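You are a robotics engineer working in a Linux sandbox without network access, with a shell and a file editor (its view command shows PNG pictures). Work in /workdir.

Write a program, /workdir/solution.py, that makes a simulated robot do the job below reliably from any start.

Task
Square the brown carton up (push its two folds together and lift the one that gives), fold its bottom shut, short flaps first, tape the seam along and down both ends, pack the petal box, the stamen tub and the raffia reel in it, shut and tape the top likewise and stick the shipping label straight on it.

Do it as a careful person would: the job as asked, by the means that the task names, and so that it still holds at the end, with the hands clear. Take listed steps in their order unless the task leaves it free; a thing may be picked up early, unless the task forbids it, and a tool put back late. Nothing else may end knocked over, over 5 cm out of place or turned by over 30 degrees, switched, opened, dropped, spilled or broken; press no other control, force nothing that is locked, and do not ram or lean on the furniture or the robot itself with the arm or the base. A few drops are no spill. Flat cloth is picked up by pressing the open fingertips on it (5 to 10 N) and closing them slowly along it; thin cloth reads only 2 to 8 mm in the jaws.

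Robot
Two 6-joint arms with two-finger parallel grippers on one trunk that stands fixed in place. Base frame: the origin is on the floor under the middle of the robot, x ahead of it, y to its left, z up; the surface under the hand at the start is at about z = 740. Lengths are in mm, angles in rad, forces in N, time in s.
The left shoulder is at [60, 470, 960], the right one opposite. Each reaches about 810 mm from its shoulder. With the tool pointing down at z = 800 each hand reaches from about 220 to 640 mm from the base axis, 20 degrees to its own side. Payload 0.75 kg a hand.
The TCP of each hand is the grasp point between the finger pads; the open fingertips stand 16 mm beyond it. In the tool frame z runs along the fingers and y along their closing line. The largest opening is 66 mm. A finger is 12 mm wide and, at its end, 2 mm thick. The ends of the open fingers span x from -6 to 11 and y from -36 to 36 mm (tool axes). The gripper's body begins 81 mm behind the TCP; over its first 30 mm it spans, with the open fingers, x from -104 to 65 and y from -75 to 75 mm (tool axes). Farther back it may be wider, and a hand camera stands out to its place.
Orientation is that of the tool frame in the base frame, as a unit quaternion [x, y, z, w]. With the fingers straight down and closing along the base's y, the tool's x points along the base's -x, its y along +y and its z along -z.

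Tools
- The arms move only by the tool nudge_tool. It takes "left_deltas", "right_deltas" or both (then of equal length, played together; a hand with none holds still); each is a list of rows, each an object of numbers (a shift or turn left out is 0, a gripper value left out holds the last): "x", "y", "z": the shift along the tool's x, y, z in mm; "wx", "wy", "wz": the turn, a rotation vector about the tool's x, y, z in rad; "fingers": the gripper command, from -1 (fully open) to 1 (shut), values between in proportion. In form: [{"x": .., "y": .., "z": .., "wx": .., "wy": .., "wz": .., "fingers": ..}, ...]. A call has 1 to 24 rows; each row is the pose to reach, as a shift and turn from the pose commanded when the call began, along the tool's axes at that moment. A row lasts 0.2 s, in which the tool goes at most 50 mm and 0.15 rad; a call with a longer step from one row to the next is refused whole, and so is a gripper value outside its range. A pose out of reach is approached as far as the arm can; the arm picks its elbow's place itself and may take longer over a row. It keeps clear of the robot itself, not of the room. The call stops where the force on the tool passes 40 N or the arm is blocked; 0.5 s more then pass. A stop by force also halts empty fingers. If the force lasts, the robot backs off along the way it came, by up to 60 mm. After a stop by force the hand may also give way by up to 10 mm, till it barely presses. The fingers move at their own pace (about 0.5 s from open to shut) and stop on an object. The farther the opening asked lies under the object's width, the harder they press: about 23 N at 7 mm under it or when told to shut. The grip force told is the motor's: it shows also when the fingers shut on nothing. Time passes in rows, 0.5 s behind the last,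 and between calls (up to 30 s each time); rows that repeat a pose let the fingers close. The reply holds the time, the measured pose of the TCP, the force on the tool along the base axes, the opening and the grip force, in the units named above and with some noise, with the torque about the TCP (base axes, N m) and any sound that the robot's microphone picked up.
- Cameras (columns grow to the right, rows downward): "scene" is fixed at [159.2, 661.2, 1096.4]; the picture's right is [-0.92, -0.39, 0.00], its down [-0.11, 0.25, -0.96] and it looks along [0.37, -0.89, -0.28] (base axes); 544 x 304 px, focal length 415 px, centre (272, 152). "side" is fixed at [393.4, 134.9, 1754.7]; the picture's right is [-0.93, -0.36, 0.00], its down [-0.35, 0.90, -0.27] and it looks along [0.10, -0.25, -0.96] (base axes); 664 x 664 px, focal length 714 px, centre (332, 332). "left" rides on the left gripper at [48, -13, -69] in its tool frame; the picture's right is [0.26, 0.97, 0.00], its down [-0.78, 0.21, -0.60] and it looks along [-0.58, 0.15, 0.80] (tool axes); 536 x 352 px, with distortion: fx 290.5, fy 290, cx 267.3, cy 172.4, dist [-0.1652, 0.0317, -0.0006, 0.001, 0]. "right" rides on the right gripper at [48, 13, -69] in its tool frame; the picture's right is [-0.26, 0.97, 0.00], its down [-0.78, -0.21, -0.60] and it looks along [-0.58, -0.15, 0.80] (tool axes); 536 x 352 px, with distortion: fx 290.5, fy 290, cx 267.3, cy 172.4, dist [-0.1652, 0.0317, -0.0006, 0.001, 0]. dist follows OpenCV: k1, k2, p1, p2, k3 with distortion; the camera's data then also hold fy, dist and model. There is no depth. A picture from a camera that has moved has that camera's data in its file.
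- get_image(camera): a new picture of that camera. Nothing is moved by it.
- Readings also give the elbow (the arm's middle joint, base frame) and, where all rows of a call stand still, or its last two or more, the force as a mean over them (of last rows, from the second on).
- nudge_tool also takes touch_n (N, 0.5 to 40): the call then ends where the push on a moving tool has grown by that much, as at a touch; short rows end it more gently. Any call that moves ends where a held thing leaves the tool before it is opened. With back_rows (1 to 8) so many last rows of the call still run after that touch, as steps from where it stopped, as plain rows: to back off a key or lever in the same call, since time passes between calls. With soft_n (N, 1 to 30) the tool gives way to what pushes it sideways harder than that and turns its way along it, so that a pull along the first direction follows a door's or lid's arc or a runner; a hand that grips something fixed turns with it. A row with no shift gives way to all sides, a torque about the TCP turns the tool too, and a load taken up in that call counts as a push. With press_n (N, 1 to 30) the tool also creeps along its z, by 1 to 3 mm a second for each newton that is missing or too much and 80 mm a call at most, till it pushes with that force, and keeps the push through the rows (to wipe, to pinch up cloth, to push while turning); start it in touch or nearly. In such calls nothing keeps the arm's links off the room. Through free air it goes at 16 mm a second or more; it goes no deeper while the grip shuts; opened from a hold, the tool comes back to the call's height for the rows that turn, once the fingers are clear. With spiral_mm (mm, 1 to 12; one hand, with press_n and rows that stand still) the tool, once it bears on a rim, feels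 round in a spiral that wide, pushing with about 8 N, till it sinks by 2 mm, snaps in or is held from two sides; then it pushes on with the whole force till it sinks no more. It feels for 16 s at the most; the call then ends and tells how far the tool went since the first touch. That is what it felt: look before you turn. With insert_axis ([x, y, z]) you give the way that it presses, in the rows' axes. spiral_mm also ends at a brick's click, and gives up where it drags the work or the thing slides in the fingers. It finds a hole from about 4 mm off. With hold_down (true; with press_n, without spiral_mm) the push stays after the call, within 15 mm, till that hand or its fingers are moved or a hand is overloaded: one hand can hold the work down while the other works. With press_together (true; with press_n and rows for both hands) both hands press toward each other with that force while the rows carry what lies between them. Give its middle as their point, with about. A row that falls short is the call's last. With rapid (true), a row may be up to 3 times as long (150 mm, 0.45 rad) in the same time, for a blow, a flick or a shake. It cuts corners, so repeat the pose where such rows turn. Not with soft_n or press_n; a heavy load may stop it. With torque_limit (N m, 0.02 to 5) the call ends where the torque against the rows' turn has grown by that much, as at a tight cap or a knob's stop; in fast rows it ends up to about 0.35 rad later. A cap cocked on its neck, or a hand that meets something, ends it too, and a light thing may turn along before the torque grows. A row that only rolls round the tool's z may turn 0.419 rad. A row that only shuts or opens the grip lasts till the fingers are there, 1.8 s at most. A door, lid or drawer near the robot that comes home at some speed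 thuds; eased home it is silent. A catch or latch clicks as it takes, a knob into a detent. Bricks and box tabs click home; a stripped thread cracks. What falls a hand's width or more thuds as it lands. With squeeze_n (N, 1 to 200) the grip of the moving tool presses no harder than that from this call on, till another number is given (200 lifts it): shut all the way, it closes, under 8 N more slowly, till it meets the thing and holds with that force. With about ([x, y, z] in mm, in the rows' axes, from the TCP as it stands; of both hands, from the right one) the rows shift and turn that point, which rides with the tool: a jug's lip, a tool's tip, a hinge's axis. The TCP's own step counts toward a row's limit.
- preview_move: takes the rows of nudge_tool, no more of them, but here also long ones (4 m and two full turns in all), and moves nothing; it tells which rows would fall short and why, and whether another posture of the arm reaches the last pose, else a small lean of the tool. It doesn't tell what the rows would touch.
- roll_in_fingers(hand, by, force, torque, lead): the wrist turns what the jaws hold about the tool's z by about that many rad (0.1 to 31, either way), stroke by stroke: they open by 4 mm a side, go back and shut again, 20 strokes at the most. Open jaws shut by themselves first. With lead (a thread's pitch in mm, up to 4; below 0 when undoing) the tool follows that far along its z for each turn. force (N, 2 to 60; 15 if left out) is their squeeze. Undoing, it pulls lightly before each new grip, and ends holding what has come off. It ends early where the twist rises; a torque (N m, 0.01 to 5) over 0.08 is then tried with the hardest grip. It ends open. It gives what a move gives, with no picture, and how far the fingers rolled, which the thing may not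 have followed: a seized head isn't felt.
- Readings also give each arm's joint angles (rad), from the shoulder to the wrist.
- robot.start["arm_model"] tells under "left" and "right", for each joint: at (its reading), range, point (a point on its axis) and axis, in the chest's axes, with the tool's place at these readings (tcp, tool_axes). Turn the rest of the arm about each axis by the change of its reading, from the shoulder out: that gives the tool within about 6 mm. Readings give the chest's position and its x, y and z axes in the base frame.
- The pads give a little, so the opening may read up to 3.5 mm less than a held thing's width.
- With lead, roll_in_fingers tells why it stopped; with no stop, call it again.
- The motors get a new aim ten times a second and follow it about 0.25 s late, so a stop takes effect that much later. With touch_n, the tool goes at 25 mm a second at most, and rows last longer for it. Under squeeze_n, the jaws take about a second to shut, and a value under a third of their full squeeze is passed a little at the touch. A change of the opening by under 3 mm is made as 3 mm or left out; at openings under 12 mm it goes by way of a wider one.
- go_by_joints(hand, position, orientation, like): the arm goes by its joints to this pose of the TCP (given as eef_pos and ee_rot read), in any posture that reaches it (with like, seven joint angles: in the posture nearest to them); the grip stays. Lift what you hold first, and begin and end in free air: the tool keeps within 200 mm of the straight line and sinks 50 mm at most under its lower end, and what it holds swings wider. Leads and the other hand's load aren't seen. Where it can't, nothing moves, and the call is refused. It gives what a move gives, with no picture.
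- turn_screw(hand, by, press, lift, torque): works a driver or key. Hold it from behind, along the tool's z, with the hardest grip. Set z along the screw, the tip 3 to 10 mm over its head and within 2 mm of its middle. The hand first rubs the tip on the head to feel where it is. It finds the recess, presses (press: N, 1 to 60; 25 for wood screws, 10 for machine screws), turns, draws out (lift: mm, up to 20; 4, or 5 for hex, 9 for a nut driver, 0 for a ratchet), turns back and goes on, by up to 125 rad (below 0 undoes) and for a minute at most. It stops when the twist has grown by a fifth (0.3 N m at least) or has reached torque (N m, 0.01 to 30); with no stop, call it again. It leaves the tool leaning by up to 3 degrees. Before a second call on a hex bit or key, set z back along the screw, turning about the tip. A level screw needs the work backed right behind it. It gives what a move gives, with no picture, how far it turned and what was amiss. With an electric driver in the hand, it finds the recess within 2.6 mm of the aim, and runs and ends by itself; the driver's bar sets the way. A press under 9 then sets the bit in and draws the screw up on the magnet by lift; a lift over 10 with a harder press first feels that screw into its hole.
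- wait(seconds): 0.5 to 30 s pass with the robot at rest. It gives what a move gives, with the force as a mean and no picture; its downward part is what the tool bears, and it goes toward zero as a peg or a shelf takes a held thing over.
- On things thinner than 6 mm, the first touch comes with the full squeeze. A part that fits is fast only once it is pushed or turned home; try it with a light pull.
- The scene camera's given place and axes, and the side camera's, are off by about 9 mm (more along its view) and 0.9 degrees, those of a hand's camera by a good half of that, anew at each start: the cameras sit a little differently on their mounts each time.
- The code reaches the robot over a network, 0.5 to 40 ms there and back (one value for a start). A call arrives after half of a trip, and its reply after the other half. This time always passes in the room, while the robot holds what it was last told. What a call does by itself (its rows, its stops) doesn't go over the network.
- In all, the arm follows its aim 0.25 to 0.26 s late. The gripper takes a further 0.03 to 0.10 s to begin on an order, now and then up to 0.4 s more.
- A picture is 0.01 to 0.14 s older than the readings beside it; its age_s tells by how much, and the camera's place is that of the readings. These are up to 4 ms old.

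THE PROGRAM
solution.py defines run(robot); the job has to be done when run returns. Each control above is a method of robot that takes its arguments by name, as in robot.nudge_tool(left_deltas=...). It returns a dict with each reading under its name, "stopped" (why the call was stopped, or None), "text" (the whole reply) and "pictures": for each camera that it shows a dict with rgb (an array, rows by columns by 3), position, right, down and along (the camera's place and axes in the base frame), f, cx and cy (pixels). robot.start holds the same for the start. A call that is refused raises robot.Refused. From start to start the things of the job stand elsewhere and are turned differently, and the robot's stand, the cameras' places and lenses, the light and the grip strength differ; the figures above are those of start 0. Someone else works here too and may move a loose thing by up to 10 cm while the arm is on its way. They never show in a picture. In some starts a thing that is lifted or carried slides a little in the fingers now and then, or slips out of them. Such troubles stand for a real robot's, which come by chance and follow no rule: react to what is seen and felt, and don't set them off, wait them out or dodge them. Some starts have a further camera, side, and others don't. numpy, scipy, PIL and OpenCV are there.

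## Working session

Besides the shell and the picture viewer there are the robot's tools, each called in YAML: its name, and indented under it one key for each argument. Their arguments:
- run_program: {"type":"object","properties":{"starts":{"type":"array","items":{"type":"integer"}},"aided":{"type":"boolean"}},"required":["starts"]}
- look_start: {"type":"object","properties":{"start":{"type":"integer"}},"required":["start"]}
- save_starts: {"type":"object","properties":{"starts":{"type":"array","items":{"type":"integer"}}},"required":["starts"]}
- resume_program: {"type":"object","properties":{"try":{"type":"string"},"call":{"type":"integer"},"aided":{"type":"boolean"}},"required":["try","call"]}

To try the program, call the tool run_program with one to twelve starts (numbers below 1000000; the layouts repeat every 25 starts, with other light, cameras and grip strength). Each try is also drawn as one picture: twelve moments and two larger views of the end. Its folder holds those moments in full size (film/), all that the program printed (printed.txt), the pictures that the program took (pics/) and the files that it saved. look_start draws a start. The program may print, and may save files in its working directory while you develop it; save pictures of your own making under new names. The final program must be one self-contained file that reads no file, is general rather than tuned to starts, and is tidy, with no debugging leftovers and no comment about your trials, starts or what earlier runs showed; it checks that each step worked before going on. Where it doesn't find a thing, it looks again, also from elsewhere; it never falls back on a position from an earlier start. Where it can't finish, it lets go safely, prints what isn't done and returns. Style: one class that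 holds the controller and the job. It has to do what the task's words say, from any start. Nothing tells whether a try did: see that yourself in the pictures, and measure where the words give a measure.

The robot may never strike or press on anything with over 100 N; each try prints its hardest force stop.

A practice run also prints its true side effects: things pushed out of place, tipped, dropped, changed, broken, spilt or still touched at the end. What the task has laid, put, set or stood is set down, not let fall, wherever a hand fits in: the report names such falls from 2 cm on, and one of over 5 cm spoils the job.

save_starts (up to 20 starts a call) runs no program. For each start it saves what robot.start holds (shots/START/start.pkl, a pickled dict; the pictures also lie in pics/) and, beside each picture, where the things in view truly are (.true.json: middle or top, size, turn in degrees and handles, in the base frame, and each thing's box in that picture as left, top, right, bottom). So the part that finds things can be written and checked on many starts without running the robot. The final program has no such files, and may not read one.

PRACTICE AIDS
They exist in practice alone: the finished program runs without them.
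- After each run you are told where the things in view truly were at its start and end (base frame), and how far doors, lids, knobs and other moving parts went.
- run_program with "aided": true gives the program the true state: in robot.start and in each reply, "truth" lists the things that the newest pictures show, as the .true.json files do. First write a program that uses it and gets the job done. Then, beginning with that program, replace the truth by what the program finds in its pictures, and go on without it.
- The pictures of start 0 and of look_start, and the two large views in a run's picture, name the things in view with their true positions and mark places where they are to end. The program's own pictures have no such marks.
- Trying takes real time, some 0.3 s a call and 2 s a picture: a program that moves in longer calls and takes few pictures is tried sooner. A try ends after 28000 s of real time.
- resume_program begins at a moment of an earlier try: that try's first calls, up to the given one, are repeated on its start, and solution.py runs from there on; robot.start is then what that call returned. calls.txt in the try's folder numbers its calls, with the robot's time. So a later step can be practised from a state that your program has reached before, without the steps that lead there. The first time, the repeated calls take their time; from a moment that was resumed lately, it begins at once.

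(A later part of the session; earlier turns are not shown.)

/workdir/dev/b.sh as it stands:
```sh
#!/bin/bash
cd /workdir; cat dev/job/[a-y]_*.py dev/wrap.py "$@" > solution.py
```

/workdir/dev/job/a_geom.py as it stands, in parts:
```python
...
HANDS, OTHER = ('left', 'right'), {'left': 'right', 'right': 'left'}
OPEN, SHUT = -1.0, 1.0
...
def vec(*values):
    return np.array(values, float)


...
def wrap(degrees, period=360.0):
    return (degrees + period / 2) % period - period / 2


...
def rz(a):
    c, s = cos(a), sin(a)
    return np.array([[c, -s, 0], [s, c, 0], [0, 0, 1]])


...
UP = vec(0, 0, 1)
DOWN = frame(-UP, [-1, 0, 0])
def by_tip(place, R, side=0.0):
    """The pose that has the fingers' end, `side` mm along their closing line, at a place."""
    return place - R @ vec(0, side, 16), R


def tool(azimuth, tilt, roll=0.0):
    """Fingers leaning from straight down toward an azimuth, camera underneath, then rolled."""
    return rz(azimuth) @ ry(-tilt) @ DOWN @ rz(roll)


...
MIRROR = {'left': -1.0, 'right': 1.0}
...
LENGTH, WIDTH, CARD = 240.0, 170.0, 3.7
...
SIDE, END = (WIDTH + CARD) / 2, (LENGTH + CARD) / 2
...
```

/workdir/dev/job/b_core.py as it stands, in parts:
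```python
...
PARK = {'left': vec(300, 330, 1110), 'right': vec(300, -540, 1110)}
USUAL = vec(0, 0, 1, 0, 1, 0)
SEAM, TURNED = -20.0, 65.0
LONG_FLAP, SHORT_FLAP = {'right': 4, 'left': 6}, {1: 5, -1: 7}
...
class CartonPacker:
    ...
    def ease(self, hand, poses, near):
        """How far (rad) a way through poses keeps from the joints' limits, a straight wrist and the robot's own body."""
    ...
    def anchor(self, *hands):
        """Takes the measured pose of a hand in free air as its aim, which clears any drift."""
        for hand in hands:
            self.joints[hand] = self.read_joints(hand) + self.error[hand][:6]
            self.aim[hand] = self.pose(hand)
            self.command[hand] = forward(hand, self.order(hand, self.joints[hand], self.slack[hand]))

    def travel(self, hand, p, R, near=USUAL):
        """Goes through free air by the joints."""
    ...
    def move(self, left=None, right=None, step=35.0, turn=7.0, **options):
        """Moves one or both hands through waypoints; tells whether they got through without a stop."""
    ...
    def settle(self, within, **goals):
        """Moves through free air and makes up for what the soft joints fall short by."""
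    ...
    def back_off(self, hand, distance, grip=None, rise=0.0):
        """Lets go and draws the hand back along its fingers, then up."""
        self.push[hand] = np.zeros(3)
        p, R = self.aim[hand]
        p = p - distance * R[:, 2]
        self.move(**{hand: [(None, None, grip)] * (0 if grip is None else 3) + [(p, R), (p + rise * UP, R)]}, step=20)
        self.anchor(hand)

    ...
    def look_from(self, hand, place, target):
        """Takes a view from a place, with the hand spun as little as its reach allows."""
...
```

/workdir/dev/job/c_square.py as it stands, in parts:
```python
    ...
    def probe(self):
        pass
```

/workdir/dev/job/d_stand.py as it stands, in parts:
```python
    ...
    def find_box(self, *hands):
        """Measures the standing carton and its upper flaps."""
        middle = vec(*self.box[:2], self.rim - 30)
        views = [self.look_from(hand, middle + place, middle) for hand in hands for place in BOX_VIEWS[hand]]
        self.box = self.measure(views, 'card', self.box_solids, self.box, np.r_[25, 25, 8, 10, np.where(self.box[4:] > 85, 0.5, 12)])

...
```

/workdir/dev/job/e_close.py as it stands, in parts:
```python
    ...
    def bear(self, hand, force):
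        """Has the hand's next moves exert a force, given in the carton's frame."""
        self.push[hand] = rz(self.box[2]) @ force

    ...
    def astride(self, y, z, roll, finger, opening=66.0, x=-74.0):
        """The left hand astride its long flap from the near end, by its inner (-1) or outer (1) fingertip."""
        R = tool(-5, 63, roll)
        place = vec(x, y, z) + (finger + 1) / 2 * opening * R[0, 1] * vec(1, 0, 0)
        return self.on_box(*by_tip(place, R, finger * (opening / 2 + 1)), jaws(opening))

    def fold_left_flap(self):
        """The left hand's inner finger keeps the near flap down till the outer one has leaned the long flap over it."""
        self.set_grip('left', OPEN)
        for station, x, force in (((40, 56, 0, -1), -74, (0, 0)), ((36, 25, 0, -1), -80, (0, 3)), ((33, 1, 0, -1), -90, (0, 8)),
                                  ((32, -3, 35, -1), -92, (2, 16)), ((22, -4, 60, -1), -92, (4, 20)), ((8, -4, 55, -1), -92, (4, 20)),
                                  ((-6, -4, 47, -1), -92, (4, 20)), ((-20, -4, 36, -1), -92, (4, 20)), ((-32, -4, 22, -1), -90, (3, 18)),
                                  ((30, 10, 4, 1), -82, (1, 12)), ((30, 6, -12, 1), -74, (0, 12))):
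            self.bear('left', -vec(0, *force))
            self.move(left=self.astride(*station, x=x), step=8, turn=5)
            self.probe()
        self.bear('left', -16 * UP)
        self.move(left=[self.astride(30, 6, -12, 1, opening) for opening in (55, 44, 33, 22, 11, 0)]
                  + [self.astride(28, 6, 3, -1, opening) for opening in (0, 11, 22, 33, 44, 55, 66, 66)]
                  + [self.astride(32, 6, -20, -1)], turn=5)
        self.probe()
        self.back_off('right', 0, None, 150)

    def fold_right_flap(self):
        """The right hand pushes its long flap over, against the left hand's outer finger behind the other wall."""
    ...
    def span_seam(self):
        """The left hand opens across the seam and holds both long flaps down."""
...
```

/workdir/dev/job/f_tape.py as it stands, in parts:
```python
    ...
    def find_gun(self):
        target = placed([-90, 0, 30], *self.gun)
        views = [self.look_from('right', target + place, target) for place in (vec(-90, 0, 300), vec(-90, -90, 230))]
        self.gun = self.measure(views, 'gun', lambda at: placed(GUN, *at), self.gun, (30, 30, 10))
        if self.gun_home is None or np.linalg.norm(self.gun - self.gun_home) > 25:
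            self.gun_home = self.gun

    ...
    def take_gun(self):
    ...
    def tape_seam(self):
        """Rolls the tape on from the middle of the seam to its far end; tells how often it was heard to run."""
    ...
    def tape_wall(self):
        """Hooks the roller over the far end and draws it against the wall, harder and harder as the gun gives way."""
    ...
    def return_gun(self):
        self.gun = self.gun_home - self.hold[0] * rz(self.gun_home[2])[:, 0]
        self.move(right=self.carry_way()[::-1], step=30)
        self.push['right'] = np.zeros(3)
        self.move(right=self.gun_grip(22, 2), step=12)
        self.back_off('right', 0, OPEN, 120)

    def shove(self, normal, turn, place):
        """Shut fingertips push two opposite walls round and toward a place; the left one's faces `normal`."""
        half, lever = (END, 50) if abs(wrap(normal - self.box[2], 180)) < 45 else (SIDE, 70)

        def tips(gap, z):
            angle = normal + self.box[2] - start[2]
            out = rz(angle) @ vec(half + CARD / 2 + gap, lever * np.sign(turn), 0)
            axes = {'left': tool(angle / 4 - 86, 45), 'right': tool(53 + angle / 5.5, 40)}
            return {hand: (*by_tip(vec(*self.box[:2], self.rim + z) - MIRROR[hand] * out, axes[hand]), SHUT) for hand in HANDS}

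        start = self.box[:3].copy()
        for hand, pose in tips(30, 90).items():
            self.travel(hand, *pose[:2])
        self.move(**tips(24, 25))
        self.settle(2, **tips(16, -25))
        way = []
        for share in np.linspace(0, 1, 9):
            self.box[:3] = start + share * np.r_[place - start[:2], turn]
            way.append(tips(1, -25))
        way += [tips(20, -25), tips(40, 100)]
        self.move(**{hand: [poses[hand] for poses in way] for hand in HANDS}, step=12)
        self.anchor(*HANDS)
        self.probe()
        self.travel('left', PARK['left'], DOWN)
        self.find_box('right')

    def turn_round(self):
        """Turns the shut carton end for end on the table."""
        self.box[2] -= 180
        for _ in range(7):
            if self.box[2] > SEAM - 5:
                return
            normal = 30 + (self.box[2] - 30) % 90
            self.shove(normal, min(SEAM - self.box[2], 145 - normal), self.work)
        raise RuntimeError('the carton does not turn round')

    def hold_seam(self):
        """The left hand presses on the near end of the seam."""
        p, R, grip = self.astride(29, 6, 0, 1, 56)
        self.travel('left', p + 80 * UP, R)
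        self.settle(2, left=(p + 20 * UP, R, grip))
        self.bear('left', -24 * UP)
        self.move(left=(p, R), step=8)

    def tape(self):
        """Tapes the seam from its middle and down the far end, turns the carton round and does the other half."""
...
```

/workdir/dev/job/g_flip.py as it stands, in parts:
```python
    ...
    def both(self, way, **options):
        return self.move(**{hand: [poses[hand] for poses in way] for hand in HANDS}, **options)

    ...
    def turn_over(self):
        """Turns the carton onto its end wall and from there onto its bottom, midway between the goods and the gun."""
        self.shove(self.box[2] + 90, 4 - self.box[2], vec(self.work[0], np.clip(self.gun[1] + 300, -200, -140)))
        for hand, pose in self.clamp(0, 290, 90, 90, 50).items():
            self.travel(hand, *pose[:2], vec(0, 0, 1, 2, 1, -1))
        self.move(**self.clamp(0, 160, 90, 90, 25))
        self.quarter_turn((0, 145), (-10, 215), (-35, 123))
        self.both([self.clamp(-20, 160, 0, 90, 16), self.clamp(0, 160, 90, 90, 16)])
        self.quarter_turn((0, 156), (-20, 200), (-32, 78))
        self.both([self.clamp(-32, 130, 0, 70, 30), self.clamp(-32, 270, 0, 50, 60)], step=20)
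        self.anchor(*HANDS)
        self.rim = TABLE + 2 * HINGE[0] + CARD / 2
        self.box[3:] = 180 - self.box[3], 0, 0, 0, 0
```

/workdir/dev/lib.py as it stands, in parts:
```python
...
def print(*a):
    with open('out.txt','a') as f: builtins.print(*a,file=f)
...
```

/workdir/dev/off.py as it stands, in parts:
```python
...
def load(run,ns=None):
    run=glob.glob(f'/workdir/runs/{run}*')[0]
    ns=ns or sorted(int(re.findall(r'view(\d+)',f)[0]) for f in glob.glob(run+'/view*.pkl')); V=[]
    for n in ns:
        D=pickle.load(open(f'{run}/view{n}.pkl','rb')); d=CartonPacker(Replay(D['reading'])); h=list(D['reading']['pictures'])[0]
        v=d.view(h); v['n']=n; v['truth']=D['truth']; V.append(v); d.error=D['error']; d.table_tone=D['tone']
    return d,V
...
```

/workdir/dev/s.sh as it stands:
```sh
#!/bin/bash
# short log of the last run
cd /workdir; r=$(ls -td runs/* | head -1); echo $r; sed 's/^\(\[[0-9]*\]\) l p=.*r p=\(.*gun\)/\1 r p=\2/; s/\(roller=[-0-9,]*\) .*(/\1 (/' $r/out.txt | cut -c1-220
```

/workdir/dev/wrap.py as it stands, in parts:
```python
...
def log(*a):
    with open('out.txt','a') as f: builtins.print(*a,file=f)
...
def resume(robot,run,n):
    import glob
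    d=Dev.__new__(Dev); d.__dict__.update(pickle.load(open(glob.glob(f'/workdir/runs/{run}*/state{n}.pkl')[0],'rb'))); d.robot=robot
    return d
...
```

```bash
cd /workdir; bash dev/s.sh | sed 's/ B [0-9? ]* T/ T/'
```

```text
runs/104_start9
[873] l p=370,-38,904 e=2,4,-2 F=1,-9,-3 r p=473,-175,853 e=-3,2,-1 F=1,1,5 w 88 T 0 1 96 53 (387,-227,792 158 90)
[875] l p=361,-40,875 e=0,3,-1 F=0,-1,4 r p=472,-175,853 e=-3,2,-1 F=1,0,5 w 88 T 0 1 97 65 (387,-227,792 158 90)
[877] l p=352,-38,850 e=2,5,-2 F=2,-2,8 r p=472,-175,851 e=-3,2,-3 F=1,0,5 w 88 T 0 1 97 102 (387,-227,793 158 90)
[879] l p=354,-51,868 e=1,1,3 F=3,-2,10 r p=472,-175,851 e=-3,2,-3 F=-1,-1,5 w 88 T 0 4 98 97 (387,-226,793 158 90)
[881] l p=352,-69,877 e=2,4,4 F=-2,15,21 r p=472,-175,851 e=-3,2,-3 F=-1,-1,3 w 88 T 0 31 98 94 (386,-227,792 158 90)
[883] l p=349,-79,876 e=4,4,5 F=-2,18,21 r p=471,-176,850 e=-4,1,-5 F=-1,-2,4 w 88 T 0 31 98 93 (390,-236,792 160 90)
[885] l p=344,-89,875 e=4,4,6 F=-1,17,21 r p=472,-176,850 e=-4,1,-5 F=-1,-1,3 w 88 T 0 28 98 94 (394,-245,792 164 90)
[887] l p=339,-97,870 e=4,4,6 F=0,16,20 r p=472,-177,850 e=-3,0,-5 F=0,-1,3 w 88 T 0 23 98 96 (398,-254,792 168 90)
[889] l p=335,-103,862 e=4,4,4 F=-1,15,19 r p=472,-177,850 e=-3,0,-5 F=-1,-2,4 w 88 T 0 16 98 99 (403,-263,792 172 90)
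[891] l p=335,-106,852 e=1,6,-7 F=-1,10,8 r p=472,-177,850 e=-3,1,-5 F=0,-1,3 w 88 T 0 13 98 105 (404,-266,792 173 90)
[893] l p=339,-105,850 e=1,8,-13 F=-2,7,4 r p=472,-177,849 e=-3,0,-6 F=-1,-3,4 w 88 T 0 13 98 90 (404,-266,792 173 90)
[895] l p=357,-43,833 e=-3,6,-13 F=3,-8,6 r p=469,-173,849 e=-7,4,-6 F=-2,0,4 w 88 T 0 -6 101 106 (374,-261,793 163 90)
  TEXT 899 ['stopped in row 3 (right hand): the force on the tool passed its limit at 44 N (the readings are from after the stop); the commanded pose is now the me']
[899] r p=344,-245,946 e=0,0,0 F=-2,-2,3 
  TEXT 901 ['stopped in row 3 (right hand): the force on the tool passed its limit at 46 N (the readings are from after the stop); the commanded pose is now the me']
[901] r p=345,-244,946 e=0,0,0 F=0,0,1 
[904] l p=360,-37,828 e=1,11,-18 F=2,0,1 r p=361,-206,946 e=9,0,25 F=-10,-18,26 w 88 T 1 1 59 108 (398,-214,792 167 90)
  TEXT 905 ['stopped in row 4 (right hand): the force on the tool passed its limit at 40 N (the readings are from after the stop); the commanded pose is now the me']
[905] r p=368,-191,945 e=0,0,0 F=2,3,2 
[906] l p=362,-35,828 e=3,13,-18 F=-2,3,2 r p=368,-191,945 e=0,0,0 F=2,3,2 w 88 T 2 1 59 109 (406,-198,792 168 90)
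  TEXT 907 ['stopped in row 6 (right hand): the force on the tool passed its limit at 40 N (the readings are from after the stop); the commanded pose is now the me']
[907] r p=380,-183,945 e=0,0,0 F=2,3,2 
[908] l p=370,-30,829 e=10,19,-17 F=-1,3,3 w=66.1 r p=380,-183,945 e=0,0,0 F=2,3,2 w 89 T 3 1 59 109 (418,-190,792 171 90)
  TEXT 909 ['stopped in row 6 (right hand): the force on the tool passed its limit at 41 N (the readings are from after the stop); the commanded pose is now the me']
[909] r p=383,-181,944 e=0,0,0 F=0,0,3 
[910] l p=372,-27,828 e=13,22,-18 F=0,1,2 w=66.1 r p=383,-181,944 e=0,0,0 F=0,0,3 w 89 T 3 1 59 110 (422,-187,792 171 90)
  TEXT 911 ['stopped in row 6 (right hand): the force on the tool passed its limit at 42 N (the readings are from after the stop); the commanded pose is now the me']
[911] r p=386,-178,944 e=0,0,0 F=-1,-2,3 
[912] l p=375,-25,828 e=15,24,-18 F=-1,3,2 r p=386,-178,944 e=0,0,0 F=-1,-2,3 w 89 T 3 1 59 110 (426,-184,792 172 90)
  TEXT 913 ['stopped in row 15 (left hand): the force on the tool passed its limit at 40 N (the readings are from after the stop); the commanded pose is now the me']
[913] l p=408,-25,845 e=0,0,0 F=-1,4,3 w=3.8 
[914] l p=408,-25,845 e=0,0,0 F=-1,4,3 w=3.8 r p=399,-193,947 e=13,-15,3 F=-1,-2,1 w 92 T 7 -1 59 98 (435,-208,792 172 90)
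[917] l p=339,-106,842 e=-2,5,-14 F=0,10,6 r p=398,-191,1106 e=0,0,0 F=0,0,-4 w 92 T 0 -1 59 106 (386,-264,792 177 90)
```

```bash
cd /workdir; python3 - <<'E'
p='/workdir/dev/job/e_close.py'; s=open(p).read()
a=s.index("        for station, x, force in (((40, 56"); b=s.index("        self.bear('left', -16 * UP)")
s=s[:a]+'''        for *station, force in ((40, 56, 0, -1, 66, -74, 0), (36, 25, 0, -1, 66, -80, 3), (30, 1, 0, -1, 66, -90, 8),
                                (26, -3, 35, -1, 66, -92, 13), (24, -4, 62, -1, 66, -92, 16), (24, -4, 72, -1, 56, -92, 16),
                                (24, -4, 76, -1, 46, -92, 16), (24, -4, 78, -1, 36, -92, 15), (24, -4, 78, -1, 27, -92, 14),
                                (31, 25, 52, 1, 33, -92, 7), (31, 24, 34, 1, 43, -88, 7), (31, 22, 23, 1, 54, -84, 7),
                                (31, 19, 14, 1, 66, -80, 8), (30, 10, -4, 1, 66, -76, 9), (30, 6, -12, 1, 66, -74, 12)):
            self.bear('left', -force * UP)
            self.move(left=self.astride(*station), step=8, turn=5)
            self.probe()
'''+s[b:]
open(p,'w').write(s)
E
cat > dev/f7.py <<'E'
def main(robot):
    d=resume(robot,'103_start9',870)
    d.fold_left_flap()
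    if d.truth['brown carton back top flap']['now']>80: d.fold_right_flap(); d.span_seam(); d.probe()
E
bash dev/b.sh dev/f7.py
```

```text
(no output)
```

resume_program:
  try: "103_start9"
  call: 870
  aided: true

```text
start 9: the program ran to its end; ended at 977 s after 51 calls; force stops 0; side effects: carton back top is still touched; carton front top is still touched; picture: runs/105_start9/film.png
truly, at the start (base frame, mm): brown carton middle [433.0, -36.0, 742.0], turned -104.0 degrees; petal box middle [319.0, 286.0, 760.0], turned -106.0 degrees; brown carton inside top [390.0, -25.0, 828.0], turned -104.0 degrees; stamen tub middle [453.0, 343.0, 769.0], turned -90.0 degrees; raffia reel middle [442.0, 235.0, 765.0], turned -84.0 degrees; shipping label middle [560.0, 308.0, 815.0], turned -118.0 degrees; brown carton left bottom flap middle [354.0, 19.0, 749.0], turned to 0.0 degrees (shut 90.0, open 0.0); brown carton front bottom flap middle [342.0, -14.0, 742.0], turned to 0.0 degrees (shut 90.0, open 0.0); brown carton left wall middle [441.0, -2.0, 749.0], turned to 2.0 degrees (shut 90.0, open 0.0); brown carton back bottom flap middle [302.0, -179.0, 752.0], turned to 0.0 degrees (shut 90.0, open 0.0); brown carton back wall middle [393.0, -201.0, 752.0], turned to 178.0 degrees (shut 90.0, open 0.0); brown carton left top flap middle [529.0, -23.0, 749.0], turned to 0.0 degrees (shut 90.0, open 0.0); brown carton front top flap middle [524.0, -58.0, 742.0], turned to 0.0 degrees (shut 90.0, open 0.0); brown carton back top flap middle [484.0, -223.0, 752.0], turned to 0.0 degrees (shut 90.0, open 0.0); label feeder middle [583.0, 296.0, 777.0], turned -118.0 degrees; carton leaflet middle [776.0, -47.0, 873.0], turned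 -77.0 degrees
truly, at the end (base frame, mm): brown carton middle [388.0, -234.0, 792.0], turned 160.0 degrees; shipping label middle [560.0, 308.0, 815.0], turned -118.0 degrees; brown carton right top flap middle [342.0, -123.0, 839.0], turned to 90.0 degrees (shut 90.0, open 0.0); brown carton right wall middle [301.0, -109.0, 792.0], turned to 87.8 degrees (shut 90.0, open 0.0); brown carton back top flap middle [428.0, -109.0, 843.0], turned to 90.3 degrees (shut 90.0, open 0.0); brown carton front top flap middle [403.0, -193.0, 843.0], turned to 90.3 degrees (shut 90.0, open 0.0); brown carton back wall middle [442.0, -69.0, 792.0], turned to 92.2 degrees (shut 90.0, open 0.0); brown carton left top flap middle [489.0, -180.0, 839.0], turned to 90.0 degrees (shut 90.0, open 0.0); brown carton left wall middle [530.0, -193.0, 792.0], turned to 87.8 degrees (shut 90.0, open 0.0); carton leaflet middle [776.0, -47.0, 873.0], turned -77.0 degrees
truly, parts that move: brown carton left bottom flap turns from 90 (shut) to 0 (open) degrees: 0 at the start, 0 to 0 on the way, 0 at the end; brown carton front bottom flap turns from 90 (shut) to 0 (open) degrees: 0 at the start, 0 to 90 on the way, 90 at the end; brown carton left wall turns from 90 (shut) to 0 (open) degrees: 2 at the start, 2 to 87.8 on the way, 87.8 at the end; brown carton back bottom flap turns from 90 (shut) to 0 (open) degrees: 0 at the start, 0 to 90 on the way, 90 at the end; brown carton back wall turns from 90 (shut) to 0 (open) degrees: 178 at the start, 92.2 to 178 on the way, 92.2 at the end; brown carton left top flap turns from 90 (shut) to 0 (open) degrees: 0 at the start, 0 to 100.1 on the way, 90 at the end; brown carton front top flap turns from 90 (shut) to 0 (open) degrees: 0 at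 the start, 0 to 90.3 on the way, 90.3 at the end; brown carton back top flap turns from 90 (shut) to 0 (open) degrees: 0 at the start, 0 to 90.3 on the way, 90.3 at the end
```

```bash
cd /workdir; bash dev/s.sh | sed 's/ B [0-9? ]* T/ T/; s/r p=47.*w 88/ /'
```

```text
runs/105_start9
[873] l p=370,-38,904 e=2,3,-3 F=1,-9,-3   T 0 1 96 53 (387,-227,792 158 90)
[875] l p=362,-40,876 e=1,3,0 F=1,-2,4   T 0 1 97 65 (387,-227,792 158 90)
[877] l p=352,-40,849 e=2,6,-3 F=2,-1,8   T 0 1 97 104 (387,-227,793 158 90)
[879] l p=355,-55,868 e=4,3,3 F=1,2,14   T 0 7 98 97 (387,-227,793 158 90)
[881] l p=353,-69,877 e=3,3,4 F=-1,6,16   T 0 30 98 93 (386,-227,792 157 90)
[883] l p=351,-73,874 e=5,5,3 F=-1,8,16   T 0 43 98 92 (386,-227,792 157 90)
[885] l p=349,-76,871 e=7,4,3 F=0,6,16   T 0 52 98 92 (386,-227,792 157 90)
[887] l p=348,-76,865 e=8,5,2 F=1,2,14   T 0 60 99 92 (386,-227,792 157 90)
[889] l p=347,-77,862 e=9,4,3 F=5,0,15   T 0 68 99 92 (386,-227,792 157 90)
[891] l p=346,-79,867 e=11,7,4 F=4,6,9 w=33.3   T 0 60 99 90 (386,-227,792 157 90)
[893] l p=344,-89,868 e=7,6,5 F=0,9,10 w=43.8   T 0 61 99 90 (386,-231,792 159 90)
[895] l p=343,-97,867 e=6,6,4 F=-1,12,9 w=54.8   T 0 66 99 90 (387,-232,792 159 90)
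[897] l p=342,-106,866 e=4,5,4 F=-4,14,12   T 0 70 100 89 (389,-235,792 160 90)
[899] l p=340,-110,864 e=3,3,2 F=-1,8,9   T 0 87 100 90 (389,-235,792 160 90)
[901] l p=339,-111,865 e=2,1,3 F=0,-5,12   T 0 90 100 90 (389,-235,792 160 90)
[903] l p=361,-46,849 e=1,2,3 F=0,-1,15   T 0 90 100 90 (388,-234,792 160 90)
[908] l p=361,-46,849 e=2,2,3 F=2,-3,16 r p=351,-207,921 e=-1,0,0 F=-7,-11,2 w 88 T 18 90 90 90 (388,-234,793 160 90)
[910] l p=361,-46,848 e=1,3,2 F=2,-2,17 r p=359,-184,906 e=-1,-1,-1 F=-6,-10,3 w 88 T 42 90 90 90 (388,-234,793 160 90)
[912] l p=361,-46,848 e=1,3,2 F=3,-4,16 r p=365,-168,884 e=-1,0,-2 F=-7,-9,6 w 88 T 70 90 90 90 (388,-234,793 160 90)
[914] l p=361,-46,848 e=1,3,2 F=4,-3,14 r p=367,-163,868 e=-1,0,-1 F=-3,-6,8 w 88 T 87 90 90 90 (388,-234,792 160 90)
[916] l p=361,-46,848 e=1,3,2 F=3,-5,15 r p=368,-163,864 e=0,0,3 F=-4,-6,17 w 88 T 90 90 90 90 (388,-234,792 160 90)
[918] l p=344,-105,863 e=4,4,3 F=0,9,14 r p=368,-163,864 e=0,0,4 F=-6,-8,20 w 88 T 90 90 90 90 (388,-234,792 160 90)
[921] l p=343,-109,861 e=2,1,4 F=-1,4,21 r p=366,-160,1010 e=0,0,0 F=0,1,-4 w 88 T 90 90 90 90 (388,-234,792 160 90)
```

```bash
cd /workdir; python3 - <<'E'
p='/workdir/dev/job/e_close.py'; s=open(p).read()
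a=s.index("(24, -4, 76, -1, 46"); b=s.index("            self.bear('left', -force * UP)")
s=s[:a]+'''(24, -4, 76, -1, 45, -92, 16), (24, -4, 78, -1, 34, -92, 16), (24, -4, 78, -1, 23, -92, 15),
                                (29, 19, 46, 1, 30, -92, 11), (29, 19, 30, 1, 41, -92, 10), (29, 18, 20, 1, 53, -88, 10),
                                (29, 16, 12, 1, 66, -82, 10), (30, 9, -4, 1, 66, -76, 10), (30, 6, -12, 1, 66, -74, 12)):
'''+s[b:]
open(p,'w').write(s)
E
cat > dev/f7.py <<'E'
def main(robot):
    d=resume(robot,'105_start9',921); d.gun=vec(589,-469,9)
    d.find_box('right'); d.tape(); d.probe(); d.find_gun()
    c=vec(*d.box[:2],d.rim); d.look_from('right',c+rz(d.box[2])@(200,-160,120),c); d.look_from('right',c+rz(d.box[2])@(-60,-60,260),c)
E
bash dev/b.sh dev/f7.py;  python3 dev/mock.py 105 921
```

```text
mock ok
```

resume_program:
  try: "105_start9"
  call: 921
  aided: true

```text
start 9: the program ran to its end; ended at 1112 s after 104 calls; force stops 0; side effects: none; picture: runs/106_start9/film.png
truly, at the start (base frame, mm): brown carton middle [433.0, -36.0, 742.0], turned -104.0 degrees; petal box middle [319.0, 286.0, 760.0], turned -106.0 degrees; brown carton inside top [390.0, -25.0, 828.0], turned -104.0 degrees; stamen tub middle [453.0, 343.0, 769.0], turned -90.0 degrees; raffia reel middle [442.0, 235.0, 765.0], turned -84.0 degrees; shipping label middle [560.0, 308.0, 815.0], turned -118.0 degrees; brown carton left bottom flap middle [354.0, 19.0, 749.0], turned to 0.0 degrees (shut 90.0, open 0.0); brown carton front bottom flap middle [342.0, -14.0, 742.0], turned to 0.0 degrees (shut 90.0, open 0.0); brown carton left wall middle [441.0, -2.0, 749.0], turned to 2.0 degrees (shut 90.0, open 0.0); brown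 carton back bottom flap middle [302.0, -179.0, 752.0], turned to 0.0 degrees (shut 90.0, open 0.0); brown carton back wall middle [393.0, -201.0, 752.0], turned to 178.0 degrees (shut 90.0, open 0.0); brown carton left top flap middle [529.0, -23.0, 749.0], turned to 0.0 degrees (shut 90.0, open 0.0); brown carton front top flap middle [524.0, -58.0, 742.0], turned to 0.0 degrees (shut 90.0, open 0.0); brown carton back top flap middle [484.0, -223.0, 752.0], turned to 0.0 degrees (shut 90.0, open 0.0); label feeder middle [583.0, 296.0, 777.0], turned -118.0 degrees; carton leaflet middle [776.0, -47.0, 873.0], turned -77.0 degrees
truly, at the end (base frame, mm): brown carton middle [529.0, -53.0, 792.0], turned -72.0 degrees; shipping label middle [560.0, 308.0, 815.0], turned -118.0 degrees; brown carton right wall middle [486.0, -199.0, 792.0], turned to 87.8 degrees (shut 90.0, open 0.0); brown carton left wall middle [409.0, 32.0, 792.0], turned to 87.8 degrees (shut 90.0, open 0.0); brown carton right top flap middle [471.0, -159.0, 839.0], turned to 89.9 degrees (shut 90.0, open 0.0); brown carton left top flap middle [425.0, -8.0, 839.0], turned to 89.9 degrees (shut 90.0, open 0.0); brown carton front top flap middle [488.0, -67.0, 843.0], turned to 90.2 degrees (shut 90.0, open 0.0); brown carton back top flap middle [408.0, -100.0, 843.0], turned to 90.2 degrees (shut 90.0, open 0.0); brown carton back wall middle [367.0, -114.0, 792.0], turned to 92.2 degrees (shut 90.0, open 0.0); carton leaflet middle [776.0, -47.0, 873.0], turned -77.0 degrees; red tape gun middle [549.0, -493.0, 769.0], turned 8.0 degrees; label feeder middle [583.0, 296.0, 777.0], turned -118.0 degrees
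truly, parts that move: brown carton left bottom flap turns from 90 (shut) to 0 (open) degrees: 0 at the start, 0 to 0 on the way, 0 at the end; brown carton front bottom flap turns from 90 (shut) to 0 (open) degrees: 0 at the start, 0 to 90 on the way, 90 at the end; brown carton left wall turns from 90 (shut) to 0 (open) degrees: 2 at the start, 2 to 87.8 on the way, 87.8 at the end; brown carton back bottom flap turns from 90 (shut) to 0 (open) degrees: 0 at the start, 0 to 90 on the way, 90 at the end; brown carton back wall turns from 90 (shut) to 0 (open) degrees: 178 at the start, 92.2 to 178 on the way, 92.2 at the end; brown carton left top flap turns from 90 (shut) to 0 (open) degrees: 0 at the start, 0 to 100.1 on the way, 89.9 at the end; brown carton front top flap turns from 90 (shut) to 0 (open) degrees: 0 at the start, 0 to 90.3 on the way, 90.2 at the end; brown carton back top flap turns from 90 (shut) to 0 (open) degrees: 0 at the start, 0 to 90.3 on the way, 90.2 at the end
```

```bash
cd /workdir; bash dev/s.sh | sed 's/ B [0-9? ]* T/ T/'
```

```text
runs/106_start9
  seen card [ 416.9 -148.2  -20.6   93.8   90.    90.    90.    90. ] [0.3 0.3 0.3 0.4 0.5 0.5 0.5 0.5] 177 83
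  seen gun [ 586.  -477.3    9. ] [0.3 0.2 0.1] 198 33
  seen gun [12.6 -0.7  7.2  2.7] [0.3 1.2 0.6 0.2] 57 33
[948] r p=385,-172,1075 e=-1,-2,-1 F=-1,-1,-5 w=21.8 t=1010 gun h=14,5,8 tw=-0 pv=3 roller=-11,2,29 (388,-234,792 160 90)
  TEXT 950 ['heard: rip']
  seen gun [10.4 -1.9  7.3  3. ] [0.8 1.  0.5 0.2] 56 43
[952] r p=386,-171,1060 e=0,-1,-1 F=0,-2,7 w=21.8 t=1012 gun h=13,5,9 tw=-0 pv=3 roller=-10,5,16 (388,-234,792 160 90)
  TEXT 954 ['heard: rip']
  TEXT 956 ['heard: rip']
  seen gun [10.  -2.5  7.1  3. ] [0.8 1.4 0.5 0.2] 67 34
[958] r p=428,-186,1061 e=-2,1,2 F=-5,-1,4 w=21.8 t=1016 gun h=14,5,9 tw=-1 pv=3 roller=32,7,16 (388,-234,792 160 90)
  TEXT 960 ['heard: rip']
  TEXT 961 ['heard: rip']
  TEXT 963 ['heard: rip']
  seen gun [ 7.2 -0.4  6.1  3.1] [0.9 2.1 0.6 0.3] 55 33
[966] r p=491,-211,1060 e=-1,1,1 F=-7,-1,3 w=21.8 t=1021 gun h=13,5,8 tw=-0 pv=3 roller=99,7,16 (388,-234,792 160 90)
  TEXT 967 ['heard: rip']
  TEXT 972 ['heard: rip']
[973] r p=487,-213,1029 e=5,-5,-3 F=13,0,-6 w=22.6 t=1027 gun h=14,4,8 tw=3 pv=3 roller=138,-2,-11 (388,-234,792 160 90)
  TEXT 974 ['heard: rip']
[975] r p=500,-217,1016 e=5,-7,1 F=-3,-1,-4 w=22.6 t=1028 gun h=14,3,8 tw=4 pv=3 roller=137,1,-26 (388,-234,792 160 90)
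  TEXT 976 ['heard: rip']
[977] r p=516,-221,999 e=5,-7,4 F=-4,-2,-5 w=23.2 t=1030 gun h=14,1,8 tw=6 pv=3 roller=137,3,-46 (388,-234,792 160 90)
RUNS 7 3
  TEXT 979 ['heard: snap']
[993] l p=265,-124,956 e=0,0,0 F=0,1,-3 r p=565,-167,954 e=0,0,0 F=-1,0,-5 w 88 T 90 90 90 90 (492,-188,792 -127 90)
  seen card [ 422.9 -134.5 -126.6   93.4   90.    90.    90.    90. ] [0.3 0.4 0.2 0.4 0.5 0.5 0.5 0.5] 276 64
[1012] l p=249,-78,953 e=0,0,0 F=0,0,-4 r p=582,-204,953 e=0,0,0 F=0,0,-5 w 88 T 90 90 90 90 (529,-53,792 -72 90)
  seen card [449.5 -79.  -72.3  92.7  90.   90.   90.1  90. ] [0.3 0.4 0.3 0.3 0.5 0.5 0.5 0.5] 249 25
TRACE RuntimeError("a place is out of the left arm's reach") 
   main: d.find_box('right'); d.tape(); d.probe(); d.find_gun() 
   tape: self.turn_round() 
   turn_round: self.shove(normal, min(SEAM - self.box[2], 145 - normal), self.work) 
   shove: self.move(**{hand: [poses[hand] for poses in way] for hand in HANDS}, step=12)
```

```bash
cd /workdir; cat > tmp/o6.py <<'E'
exec(open('/workdir/dev/off.py').read())
d,V=load('101'); d.error={h:np.zeros(15) for h in HANDS}
def pose(hand,c,rim,ang,half,az,tilt,z=-25,gap=0): return by_tip(vec(*c,rim+z)-MIRROR[hand]*rz(ang)@vec(half+gap,0,0),tool(az,tilt))
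for hand,forms in (('left',((.25,-86,45),(.25,-92,55),(.4,-110,55),(.4,-110,65))),('right',((.18,53,40),(.4,40,40),(.5,35,35)))):
  for k,b,tilt in forms:
    print(hand,k,b,tilt)
    for c in ((410,-140),(490,-140),(520,-170),(400,-200),(450,-90)):
        o=''
        for ang in range(15,170,15):
            e=min(d.ease(hand,[pose(hand,c,rim,ang,half,k*ang+b,tilt,z,g) for z,g in((90,30),(-25,16),(-25,0))],USUAL) for rim in(843,927) for half in (89,124))
            o+=' %2d'%(10*e) if e>0 else '  -'
        print('  ',c,o)
E
python3 tmp/o6.py
```

```text
left 0.25 -86 45
   (410, -140)   -  -  3  4  2  1  0  0  1  3  4
   (490, -140)   -  -  -  -  2  3  1  0  1  2  3
   (520, -170)   -  -  -  -  -  2  2  1  2  2  1
   (400, -200)   -  -  -  2  3  1  0  1  2  3  2
   (450, -90)   -  -  3  4  3  2  1  0  0  1  2
left 0.25 -92 55
   (410, -140)   -  -  2  3  3  2  1  0  0  1  3
   (490, -140)   -  -  -  1  2  3  2  1  -  0  1
   (520, -170)   -  -  -  -  1  2  2  1  0  0  1
   (400, -200)   -  -  1  2  2  1  0  0  1  2  3
   (450, -90)   -  -  2  3  4  3  2  1  -  0  1
left 0.4 -110 55
   (410, -140)   -  -  1  3  4  3  2  0  1  2  4
   (490, -140)   -  -  -  -  2  3  3  1  -  1  2
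   (520, -170)   -  -  -  -  -  1  2  1  0  1  2
   (400, -200)   -  -  -  2  3  2  1  0  1  3  2
   (450, -90)   -  -  0  3  4  4  3  1  -  1  3
left 0.4 -110 65
   (410, -140)   -  -  1  3  3  4  2  0  1  3  4
   (490, -140)   -  -  -  0  2  3  3  1  0  2  3
   (520, -170)   -  -  -  -  0  1  2  1  -  1  2
   (400, -200)   -  -  0  1  2  3  1  0  2  3  2
   (450, -90)   -  -  1  3  4  4  3  1  0  2  4
right 0.18 53 40
   (410, -140)   0  1  3  3  4  5  5  6  6  5  5
   (490, -140)   1  3  3  4  5  6  6  5  4  2  -
   (520, -170)   2  3  4  5  6  6  6  4  3  -  -
   (400, -200)   1  3  3  4  5  6  6  6  7  6  5
   (450, -90)   0  1  2  3  4  4  5  6  5  4  0
right 0.4 40 40
   (410, -140)   0  0  2  3  5  6  7  6  5  4  0
   (490, -140)   0  2  3  4  5  7  6  4  1  -  -
   (520, -170)   1  2  4  5  6  6  5  4  -  -  -
   (400, -200)   -  1  3  4  5  6  7  7  6  5  4
   (450, -90)   0  0  2  3  4  5  6  5  4  -  -
right 0.5 35 35
   (410, -140)   0  -  2  3  4  6  7  6  5  2  -
   (490, -140)   0  1  3  4  6  7  6  4  -  -  -
   (520, -170)   0  2  3  5  6  6  5  1  -  -  -
   (400, -200)   0  1  3  4  5  6  8  7  5  4  -
   (450, -90)   1  0  1  3  4  6  6  5  2  -  -
```

```bash
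cd /workdir; cat > tmp/o6.py <<'E'
exec(open('/workdir/dev/off.py').read())
d,V=load('101'); d.error={h:np.zeros(15) for h in HANDS}
def pose(hand,c,rim,ang,half,az,tilt,z=-25,gap=0): return by_tip(vec(*c,rim+z)-MIRROR[hand]*rz(ang)@vec(half+gap,0,0),tool(az,tilt))
for hand,forms in (('left',((0,-80,45),(0,-85,40),(0,-75,35),(-.15,-62,40),(-.25,-50,42),(-.25,-50,50))),):
  for k,b,tilt in forms:
    print(hand,k,b,tilt)
    for c in ((410,-140),(490,-140),(510,-160),(400,-200),(450,-90),(380,-110)):
        o=''
        for ang in range(60,160,10):
            e=min(d.ease(hand,[pose(hand,c,rim,ang,half,k*ang+b,tilt,z,g) for z,g in((90,30),(-25,16),(-25,0))],USUAL) for rim in(843,927) for half in (89,124))
            o+=' %2d'%(10*e) if e>0 else '  -'
        print('  ',c,o)
E
python3 tmp/o6.py
```

```text
left 0 -80 45
   (410, -140)   3  4  4  4  4  3  3  2  2  2
   (490, -140)   -  0  2  3  3  3  3  3  3  3
   (510, -160)   -  -  -  1  2  2  2  2  2  2
   (400, -200)   1  2  3  3  3  3  2  2  2  2
   (450, -90)   3  4  4  5  4  4  4  3  3  3
   (380, -110)   4  4  4  3  3  3  3  2  2  1
left 0 -85 40
   (410, -140)   3  3  4  4  4  4  4  3  3  3
   (490, -140)   -  -  -  2  2  3  3  3  3  3
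   (510, -160)   -  -  -  -  0  1  2  2  2  2
   (400, -200)   -  0  2  3  3  3  3  3  3  3
   (450, -90)   3  3  4  4  5  5  5  4  4  4
   (380, -110)   4  5  5  5  4  4  3  3  3  2
left 0 -75 35
   (410, -140)   3  3  4  4  4  3  3  3  3  3
   (490, -140)   -  -  -  2  3  3  3  3  3  3
   (510, -160)   -  -  -  -  -  1  2  2  2  1
   (400, -200)   -  -  2  3  3  3  3  3  3  3
   (450, -90)   3  4  4  5  4  4  4  3  3  3
   (380, -110)   4  5  4  4  3  3  2  2  2  2
left -0.15 -62 40
   (410, -140)   3  4  4  4  3  3  3  3  3  3
   (490, -140)   -  -  2  3  3  3  3  3  3  3
   (510, -160)   -  -  -  0  2  2  2  2  2  2
   (400, -200)   -  2  3  3  3  3  3  3  3  3
   (450, -90)   4  4  4  4  4  4  4  4  3  3
   (380, -110)   3  3  3  3  3  3  2  2  2  2
left -0.25 -50 42
   (410, -140)   3  3  3  3  3  3  3  3  3  3
   (490, -140)   -  2  2  3  3  3  3  3  3  3
   (510, -160)   -  -  -  2  2  2  2  2  2  2
   (400, -200)   2  2  3  3  3  3  3  3  3  3
   (450, -90)   4  4  4  4  4  4  4  4  4  4
   (380, -110)   2  2  2  2  2  2  2  2  2  3
left -0.25 -50 50
   (410, -140)   2  2  2  2  3  3  3  3  3  3
   (490, -140)   2  2  3  3  3  3  3  3  3  3
   (510, -160)   -  1  2  2  2  2  2  2  2  2
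   (400, -200)   2  2  2  2  2  2  2  2  3  3
   (450, -90)   3  3  3  3  4  4  4  4  4  4
   (380, -110)   1  2  2  2  3  3  3  3  3  3
```

```bash
cd /workdir; python3 - <<'E'
p='/workdir/dev/job/f_tape.py'; s=open(p).read()
a=s.index("    def shove(self"); b=s.index("    def hold_seam")
s=s[:a]+'''    def shove(self, normal, turn, place):
        """Shut fingertips clamp two opposite walls and slide the carton round; the left one's wall faces `normal`."""
        half = (END if abs(wrap(normal - self.box[2], 180)) < 45 else SIDE) + CARD / 2
        start = self.box[:3].copy()

        def tips(gap, z):
            facing = normal + self.box[2] - start[2]
            bearing = np.clip(facing, *SHOVE_RANGE)
            out = rz(facing) @ vec(half + gap, half * np.tan(np.radians(bearing - facing)), 0)
            axes = {'left': tool(-50 - bearing / 4, 46), 'right': tool(50 + bearing / 4, 42)}
            return {hand: (*by_tip(vec(*self.box[:2], self.rim + z) - MIRROR[hand] * out, axes[hand]), SHUT) for hand in HANDS}

        for hand, pose in tips(30, 90).items():
            self.travel(hand, *pose[:2])
        self.move(**tips(26, 25))
        self.settle(3, **tips(20, -25))
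        for share in np.linspace(0, 1, 3 + int(abs(turn) / 20)):
            self.box[:3] = start + share * np.r_[place - start[:2], turn]
            self.push = {hand: MIRROR[hand] * 5 * rz(normal + share * turn)[:, 0] for hand in HANDS}
            self.move(**tips(3, -25), step=12)
        self.probe()
        self.push = {hand: np.zeros(3) for hand in HANDS}
        self.both([tips(22, -25), tips(34, 90)], step=15)
        self.anchor(*HANDS)
        self.travel('left', PARK['left'], DOWN)
        self.find_box('right')

    def place_box(self, place, yaw):
        """Brings the shut carton to a place and a heading, stroke by stroke."""
        low, high = SHOVE_RANGE
        for _ in range(8):
            turn, off = yaw - self.box[2], place - self.box[:2]
            if abs(turn) < 5 and np.linalg.norm(off) < 15:
                return
            normal = high - 90 + (self.box[2] - high + 4) % 90 - 4 if turn > 0 else low + 90 - (low - self.box[2] + 4) % 90 + 4
            self.shove(normal, np.clip(turn, low - normal, high - normal) if abs(turn) > 30 else turn, place)
        raise RuntimeError('the carton does not stay where it is slid')

'''+s[b:]
s=s.replace("                self.turn_round()\n","                self.box[2] -= 180\n                self.place_box(self.work, SEAM)\n")
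open(p,'w').write(s)
p='/workdir/dev/job/b_core.py'; s=open(p).read()
s=s.replace("SEAM, TURNED = -20.0, 65.0","SEAM, TURNED, SHOVE_RANGE = -20.0, 65.0, (76.0, 142.0)")
open(p,'w').write(s)
p='/workdir/dev/job/g_flip.py'; s=open(p).read()
s=s.replace("self.shove(self.box[2] + 90, 4 - self.box[2], vec(self.work[0], np.clip(self.gun[1] + 300, -200, -140)))","self.place_box(vec(self.work[0], np.clip(self.gun[1] + 300, -200, -140)), 4)")
open(p,'w').write(s)
E
grep -n "back_off\|nudge" runs/106_start9/calls.txt | sed -n '60,66p' | cut -c1-100; ls runs/106_start9/state98*
cat > dev/f7.py <<'E'
def main(robot):
    d=resume(robot,'106_start9',983); d.back_off('left',30,None,90)
    d.box[2]-=180; d.place_box(d.work,SEAM); d.hold_seam(); d.take_gun(); log('RUNS',d.tape_seam(),d.tape_wall()); d.return_gun(); d.back_off('left',30,None,90)
    d.probe(); d.find_gun()
    c=vec(*d.box[:2],d.rim); d.look_from('right',c+rz(d.box[2])@(200,-160,120),c); d.look_from('right',c+rz(d.box[2])@(-60,-60,260),c)
E
sed -n '976,986p' runs/106_start9/calls.txt | cut -c1-120
```

```text
141:141 134.0 s nudge_tool
142:142 135.3 s nudge_tool
144:144 140.1 s nudge_tool
146:146 140.8 s nudge_tool
147:147 141.5 s nudge_tool
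148:148 142.2 s nudge_tool
149:149 143.0 s nudge_tool
runs/106_start9/state980.pkl
runs/106_start9/state981.pkl
runs/106_start9/state982.pkl
runs/106_start9/state983.pkl
runs/106_start9/state984.pkl
runs/106_start9/state985.pkl
runs/106_start9/state986.pkl
runs/106_start9/state987.pkl
runs/106_start9/state988.pkl
runs/106_start9/state989.pkl
976 1029.7 s nudge_tool
977 1029.7 s get_image
978 1032.3 s nudge_tool
979 1037.7 s nudge_tool
980 1039.6 s nudge_tool
981 1041.7 s nudge_tool
982 1044.6 s nudge_tool
983 1046.8 s nudge_tool
984 1049.5 s go_by_joints
985 1051.2 s go_by_joints
986 1052.3 s nudge_tool
```

```bash
cd /workdir; python3 - <<'E'
p='/workdir/dev/job/f_tape.py'; s=open(p).read()
a=s.index("        low, high = SHOVE_RANGE"); b=s.index("        raise RuntimeError('the carton does not stay")
s=s[:a]+'''        for _ in range(8):
            turn, off = yaw - self.box[2], place - self.box[:2]
            if abs(turn) < 5 and np.linalg.norm(off) < 15:
                return
            normals = 46 + (self.box[2] - 46) % 90 + vec(0, 90)
            turns = np.clip(normals + turn, *SHOVE_RANGE) - normals
            best = np.argmin(np.abs(turns - turn) + 999 * (normals > 166))
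            self.shove(normals[best], turns[best], place)
'''+s[b:]
open(p,'w').write(s)
E
sed -i 's/(76.0, 142.0)/(70.0, 142.0)/' dev/job/b_core.py; sed -i "s/d=resume(robot,'106_start9',983); d.back_off('left',30,None,90)/d=resume(robot,'106_start9',983)/" dev/f7.py; bash dev/b.sh dev/f7.py;  python3 dev/mock.py 106 983
```

```text
mock ok
```

resume_program:
  try: "106_start9"
  call: 983
  aided: true

```text
start 9: the program ran to its end; ended at 1299 s after 212 calls; force stops 0; side effects: none; picture: runs/107_start9/film.png
truly, at the start (base frame, mm): brown carton middle [433.0, -36.0, 742.0], turned -104.0 degrees; petal box middle [319.0, 286.0, 760.0], turned -106.0 degrees; brown carton inside top [390.0, -25.0, 828.0], turned -104.0 degrees; stamen tub middle [453.0, 343.0, 769.0], turned -90.0 degrees; raffia reel middle [442.0, 235.0, 765.0], turned -84.0 degrees; shipping label middle [560.0, 308.0, 815.0], turned -118.0 degrees; brown carton left bottom flap middle [354.0, 19.0, 749.0], turned to 0.0 degrees (shut 90.0, open 0.0); brown carton front bottom flap middle [342.0, -14.0, 742.0], turned to 0.0 degrees (shut 90.0, open 0.0); brown carton left wall middle [441.0, -2.0, 749.0], turned to 2.0 degrees (shut 90.0, open 0.0); brown carton back bottom flap middle [302.0, -179.0, 752.0], turned to 0.0 degrees (shut 90.0, open 0.0); brown carton back wall middle [393.0, -201.0, 752.0], turned to 178.0 degrees (shut 90.0, open 0.0); brown carton left top flap middle [529.0, -23.0, 749.0], turned to 0.0 degrees (shut 90.0, open 0.0); brown carton front top flap middle [524.0, -58.0, 742.0], turned to 0.0 degrees (shut 90.0, open 0.0); brown carton back top flap middle [484.0, -223.0, 752.0], turned to 0.0 degrees (shut 90.0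, open 0.0); label feeder middle [583.0, 296.0, 777.0], turned -118.0 degrees; carton leaflet middle [776.0, -47.0, 873.0], turned -77.0 degrees
truly, at the end (base frame, mm): brown carton middle [452.0, -67.0, 792.0], turned -20.0 degrees; shipping label middle [560.0, 308.0, 815.0], turned -118.0 degrees; brown carton left top flap middle [352.0, -121.0, 839.0], turned to 90.0 degrees (shut 90.0, open 0.0); brown carton front top flap middle [437.0, -108.0, 843.0], turned to 90.3 degrees (shut 90.0, open 0.0); brown carton left wall middle [311.0, -108.0, 792.0], turned to 87.8 degrees (shut 90.0, open 0.0); brown carton back top flap middle [413.0, -192.0, 843.0], turned to 90.3 degrees (shut 90.0, open 0.0); brown carton right top flap middle [498.0, -178.0, 839.0], turned to 90.0 degrees (shut 90.0, open 0.0); brown carton back wall middle [398.0, -232.0, 792.0], turned to 92.2 degrees (shut 90.0, open 0.0); brown carton right wall middle [539.0, -192.0, 792.0], turned to 87.8 degrees (shut 90.0, open 0.0); carton leaflet middle [776.0, -47.0, 873.0], turned -77.0 degrees
truly, parts that move: brown carton left bottom flap turns from 90 (shut) to 0 (open) degrees: 0 at the start, 0 to 0 on the way, 0 at the end; brown carton front bottom flap turns from 90 (shut) to 0 (open) degrees: 0 at the start, 0 to 0 on the way, 0 at the end; brown carton left wall turns from 90 (shut) to 0 (open) degrees: 2 at the start, 2 to 87.8 on the way, 87.8 at the end; brown carton back bottom flap turns from 90 (shut) to 0 (open) degrees: 0 at the start, 0 to 90 on the way, 90 at the end; brown carton back wall turns from 90 (shut) to 0 (open) degrees: 178 at the start, 92.2 to 178 on the way, 92.2 at the end; brown carton left top flap turns from 90 (shut) to 0 (open) degrees: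 0 at the start, 0 to 90 on the way, 90 at the end; brown carton front top flap turns from 90 (shut) to 0 (open) degrees: 0 at the start, 0 to 90.3 on the way, 90.3 at the end; brown carton back top flap turns from 90 (shut) to 0 (open) degrees: 0 at the start, 0 to 90.3 on the way, 90.3 at the end
```

```bash
cd /workdir; bash dev/s.sh | sed 's/ B [0-9? ]* T/ T/' | grep -v "heard\|seen gun"
```

```text
runs/107_start9
[994] l p=351,-73,833 e=4,-1,3 F=-8,9,3 r p=494,-207,834 e=2,0,4 F=-4,-6,1 w 88 T 90 90 90 90 (478,-208,793 -134 90)
  seen card [ 414.2 -146.4 -133.4   92.2   90.    90.    90.    90. ] [0.4 0.4 0.2 0.4 0.5 0.5 0.5 0.5] 208 121
[1016] l p=327,-50,835 e=7,1,6 F=-4,6,3 r p=517,-224,835 e=-2,5,5 F=-8,-5,1 w 88 T 90 90 90 90 (562,-85,792 -85 90)
  seen card [477.4 -92.5 -84.9  93.5  89.9  90.   90.   90. ] [0.3 0.5 0.2 0.4 0.5 0.5 0.5 0.5] 208 71
[1035] l p=325,-50,832 e=6,1,3 F=-5,9,3 r p=521,-229,831 e=2,-1,1 F=-5,-5,1 w 88 T 90 90 90 90 (515,-50,793 -48 90)
  seen card [ 453.1 -107.7  -47.3   92.3   89.9   90.    90.    90. ] [0.4 0.4 0.3 0.5 0.5 0.5 0.5 0.5] 164 128
[1053] l p=322,-48,828 e=3,3,-1 F=-7,10,3 r p=518,-230,823 e=-1,-1,-7 F=12,0,-5 w 88 T 90 90 90 90 (469,-71,793 -39 90)
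  seen card [ 417.8 -137.9  -38.7   92.9   89.9   90.    90.1   90. ] [0.3 0.3 0.3 0.4 0.5 0.5 0.5 0.5] 152 135
[1071] l p=447,-45,831 e=0,-1,1 F=-4,12,4 r p=385,-234,832 e=0,2,2 F=-8,-8,3 w 88 T 90 90 90 90 (473,-74,792 -27 90)
  seen card [ 438.9 -149.7  -27.5   93.9   89.9   90.    90.1   90. ] [0.4 0.3 0.2 0.4 0.5 0.5 0.5 0.5] 161 116
[1089] l p=444,-45,827 e=-2,-2,-2 F=8,-5,-4 r p=384,-234,830 e=-1,2,0 F=5,-1,-5 w 88 T 90 90 90 90 (460,-67,792 -21 90)
  seen card [ 434.  -145.6  -21.    93.9   89.9   90.    90.1   90. ] [0.3 0.3 0.3 0.4 0.5 0.5 0.5 0.5] 161 115
[1109] l p=446,-44,828 e=-1,-1,-1 F=8,-3,0 r p=389,-236,833 e=5,0,3 F=5,-1,-4 w 88 T 90 90 90 90 (454,-64,792 -19 90)
  seen card [ 430.8 -144.   -19.    93.8   89.9   90.    90.2   90. ] [0.3 0.4 0.3 0.4 0.5 0.5 0.5 0.5] 166 111
[1141] r p=400,-166,1075 e=0,0,0 F=3,1,-8 w=21.8 t=1246 gun h=10,6,10 tw=-0 pv=2 roller=-10,-1,32 (453,-64,792 -18 90)
[1146] r p=403,-160,1060 e=1,0,1 F=2,-1,9 w=21.8 t=1249 gun h=11,4,10 tw=-0 pv=1 roller=-12,3,15 (453,-64,792 -18 90)
[1152] r p=444,-176,1059 e=1,0,0 F=-7,-2,2 w=21.8 t=1253 gun h=11,5,10 tw=-0 pv=1 roller=30,4,15 (453,-64,792 -18 90)
[1160] r p=513,-198,1060 e=0,0,1 F=-8,0,1 w=21.8 t=1259 gun h=10,5,10 tw=-1 pv=1 roller=102,4,16 (453,-64,792 -18 90)
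[1167] r p=508,-201,1029 e=6,-6,-5 F=13,0,-6 w=22.0 t=1265 gun h=11,4,10 tw=2 pv=2 roller=138,-3,-11 (453,-64,792 -18 90)
[1170] r p=515,-198,1012 e=6,-6,-5 F=13,1,-6 w=22.9 t=1267 gun h=13,2,11 tw=6 pv=2 roller=136,4,-30 (453,-64,792 -18 90)
[1176] r p=509,-197,998 e=14,-13,1 F=19,2,-6 w=25.5 t=1271 gun h=15,-2,10 tw=14 pv=2 roller=143,4,-43 (452,-67,792 -20 90)
RUNS 7 2
[1183] l p=326,-103,954 e=0,0,0 F=-1,1,-5 r p=502,-516,890 e=1,-1,2 F=0,1,-4 w 88 T 90 90 90 90 (452,-67,792 -20 90)
```

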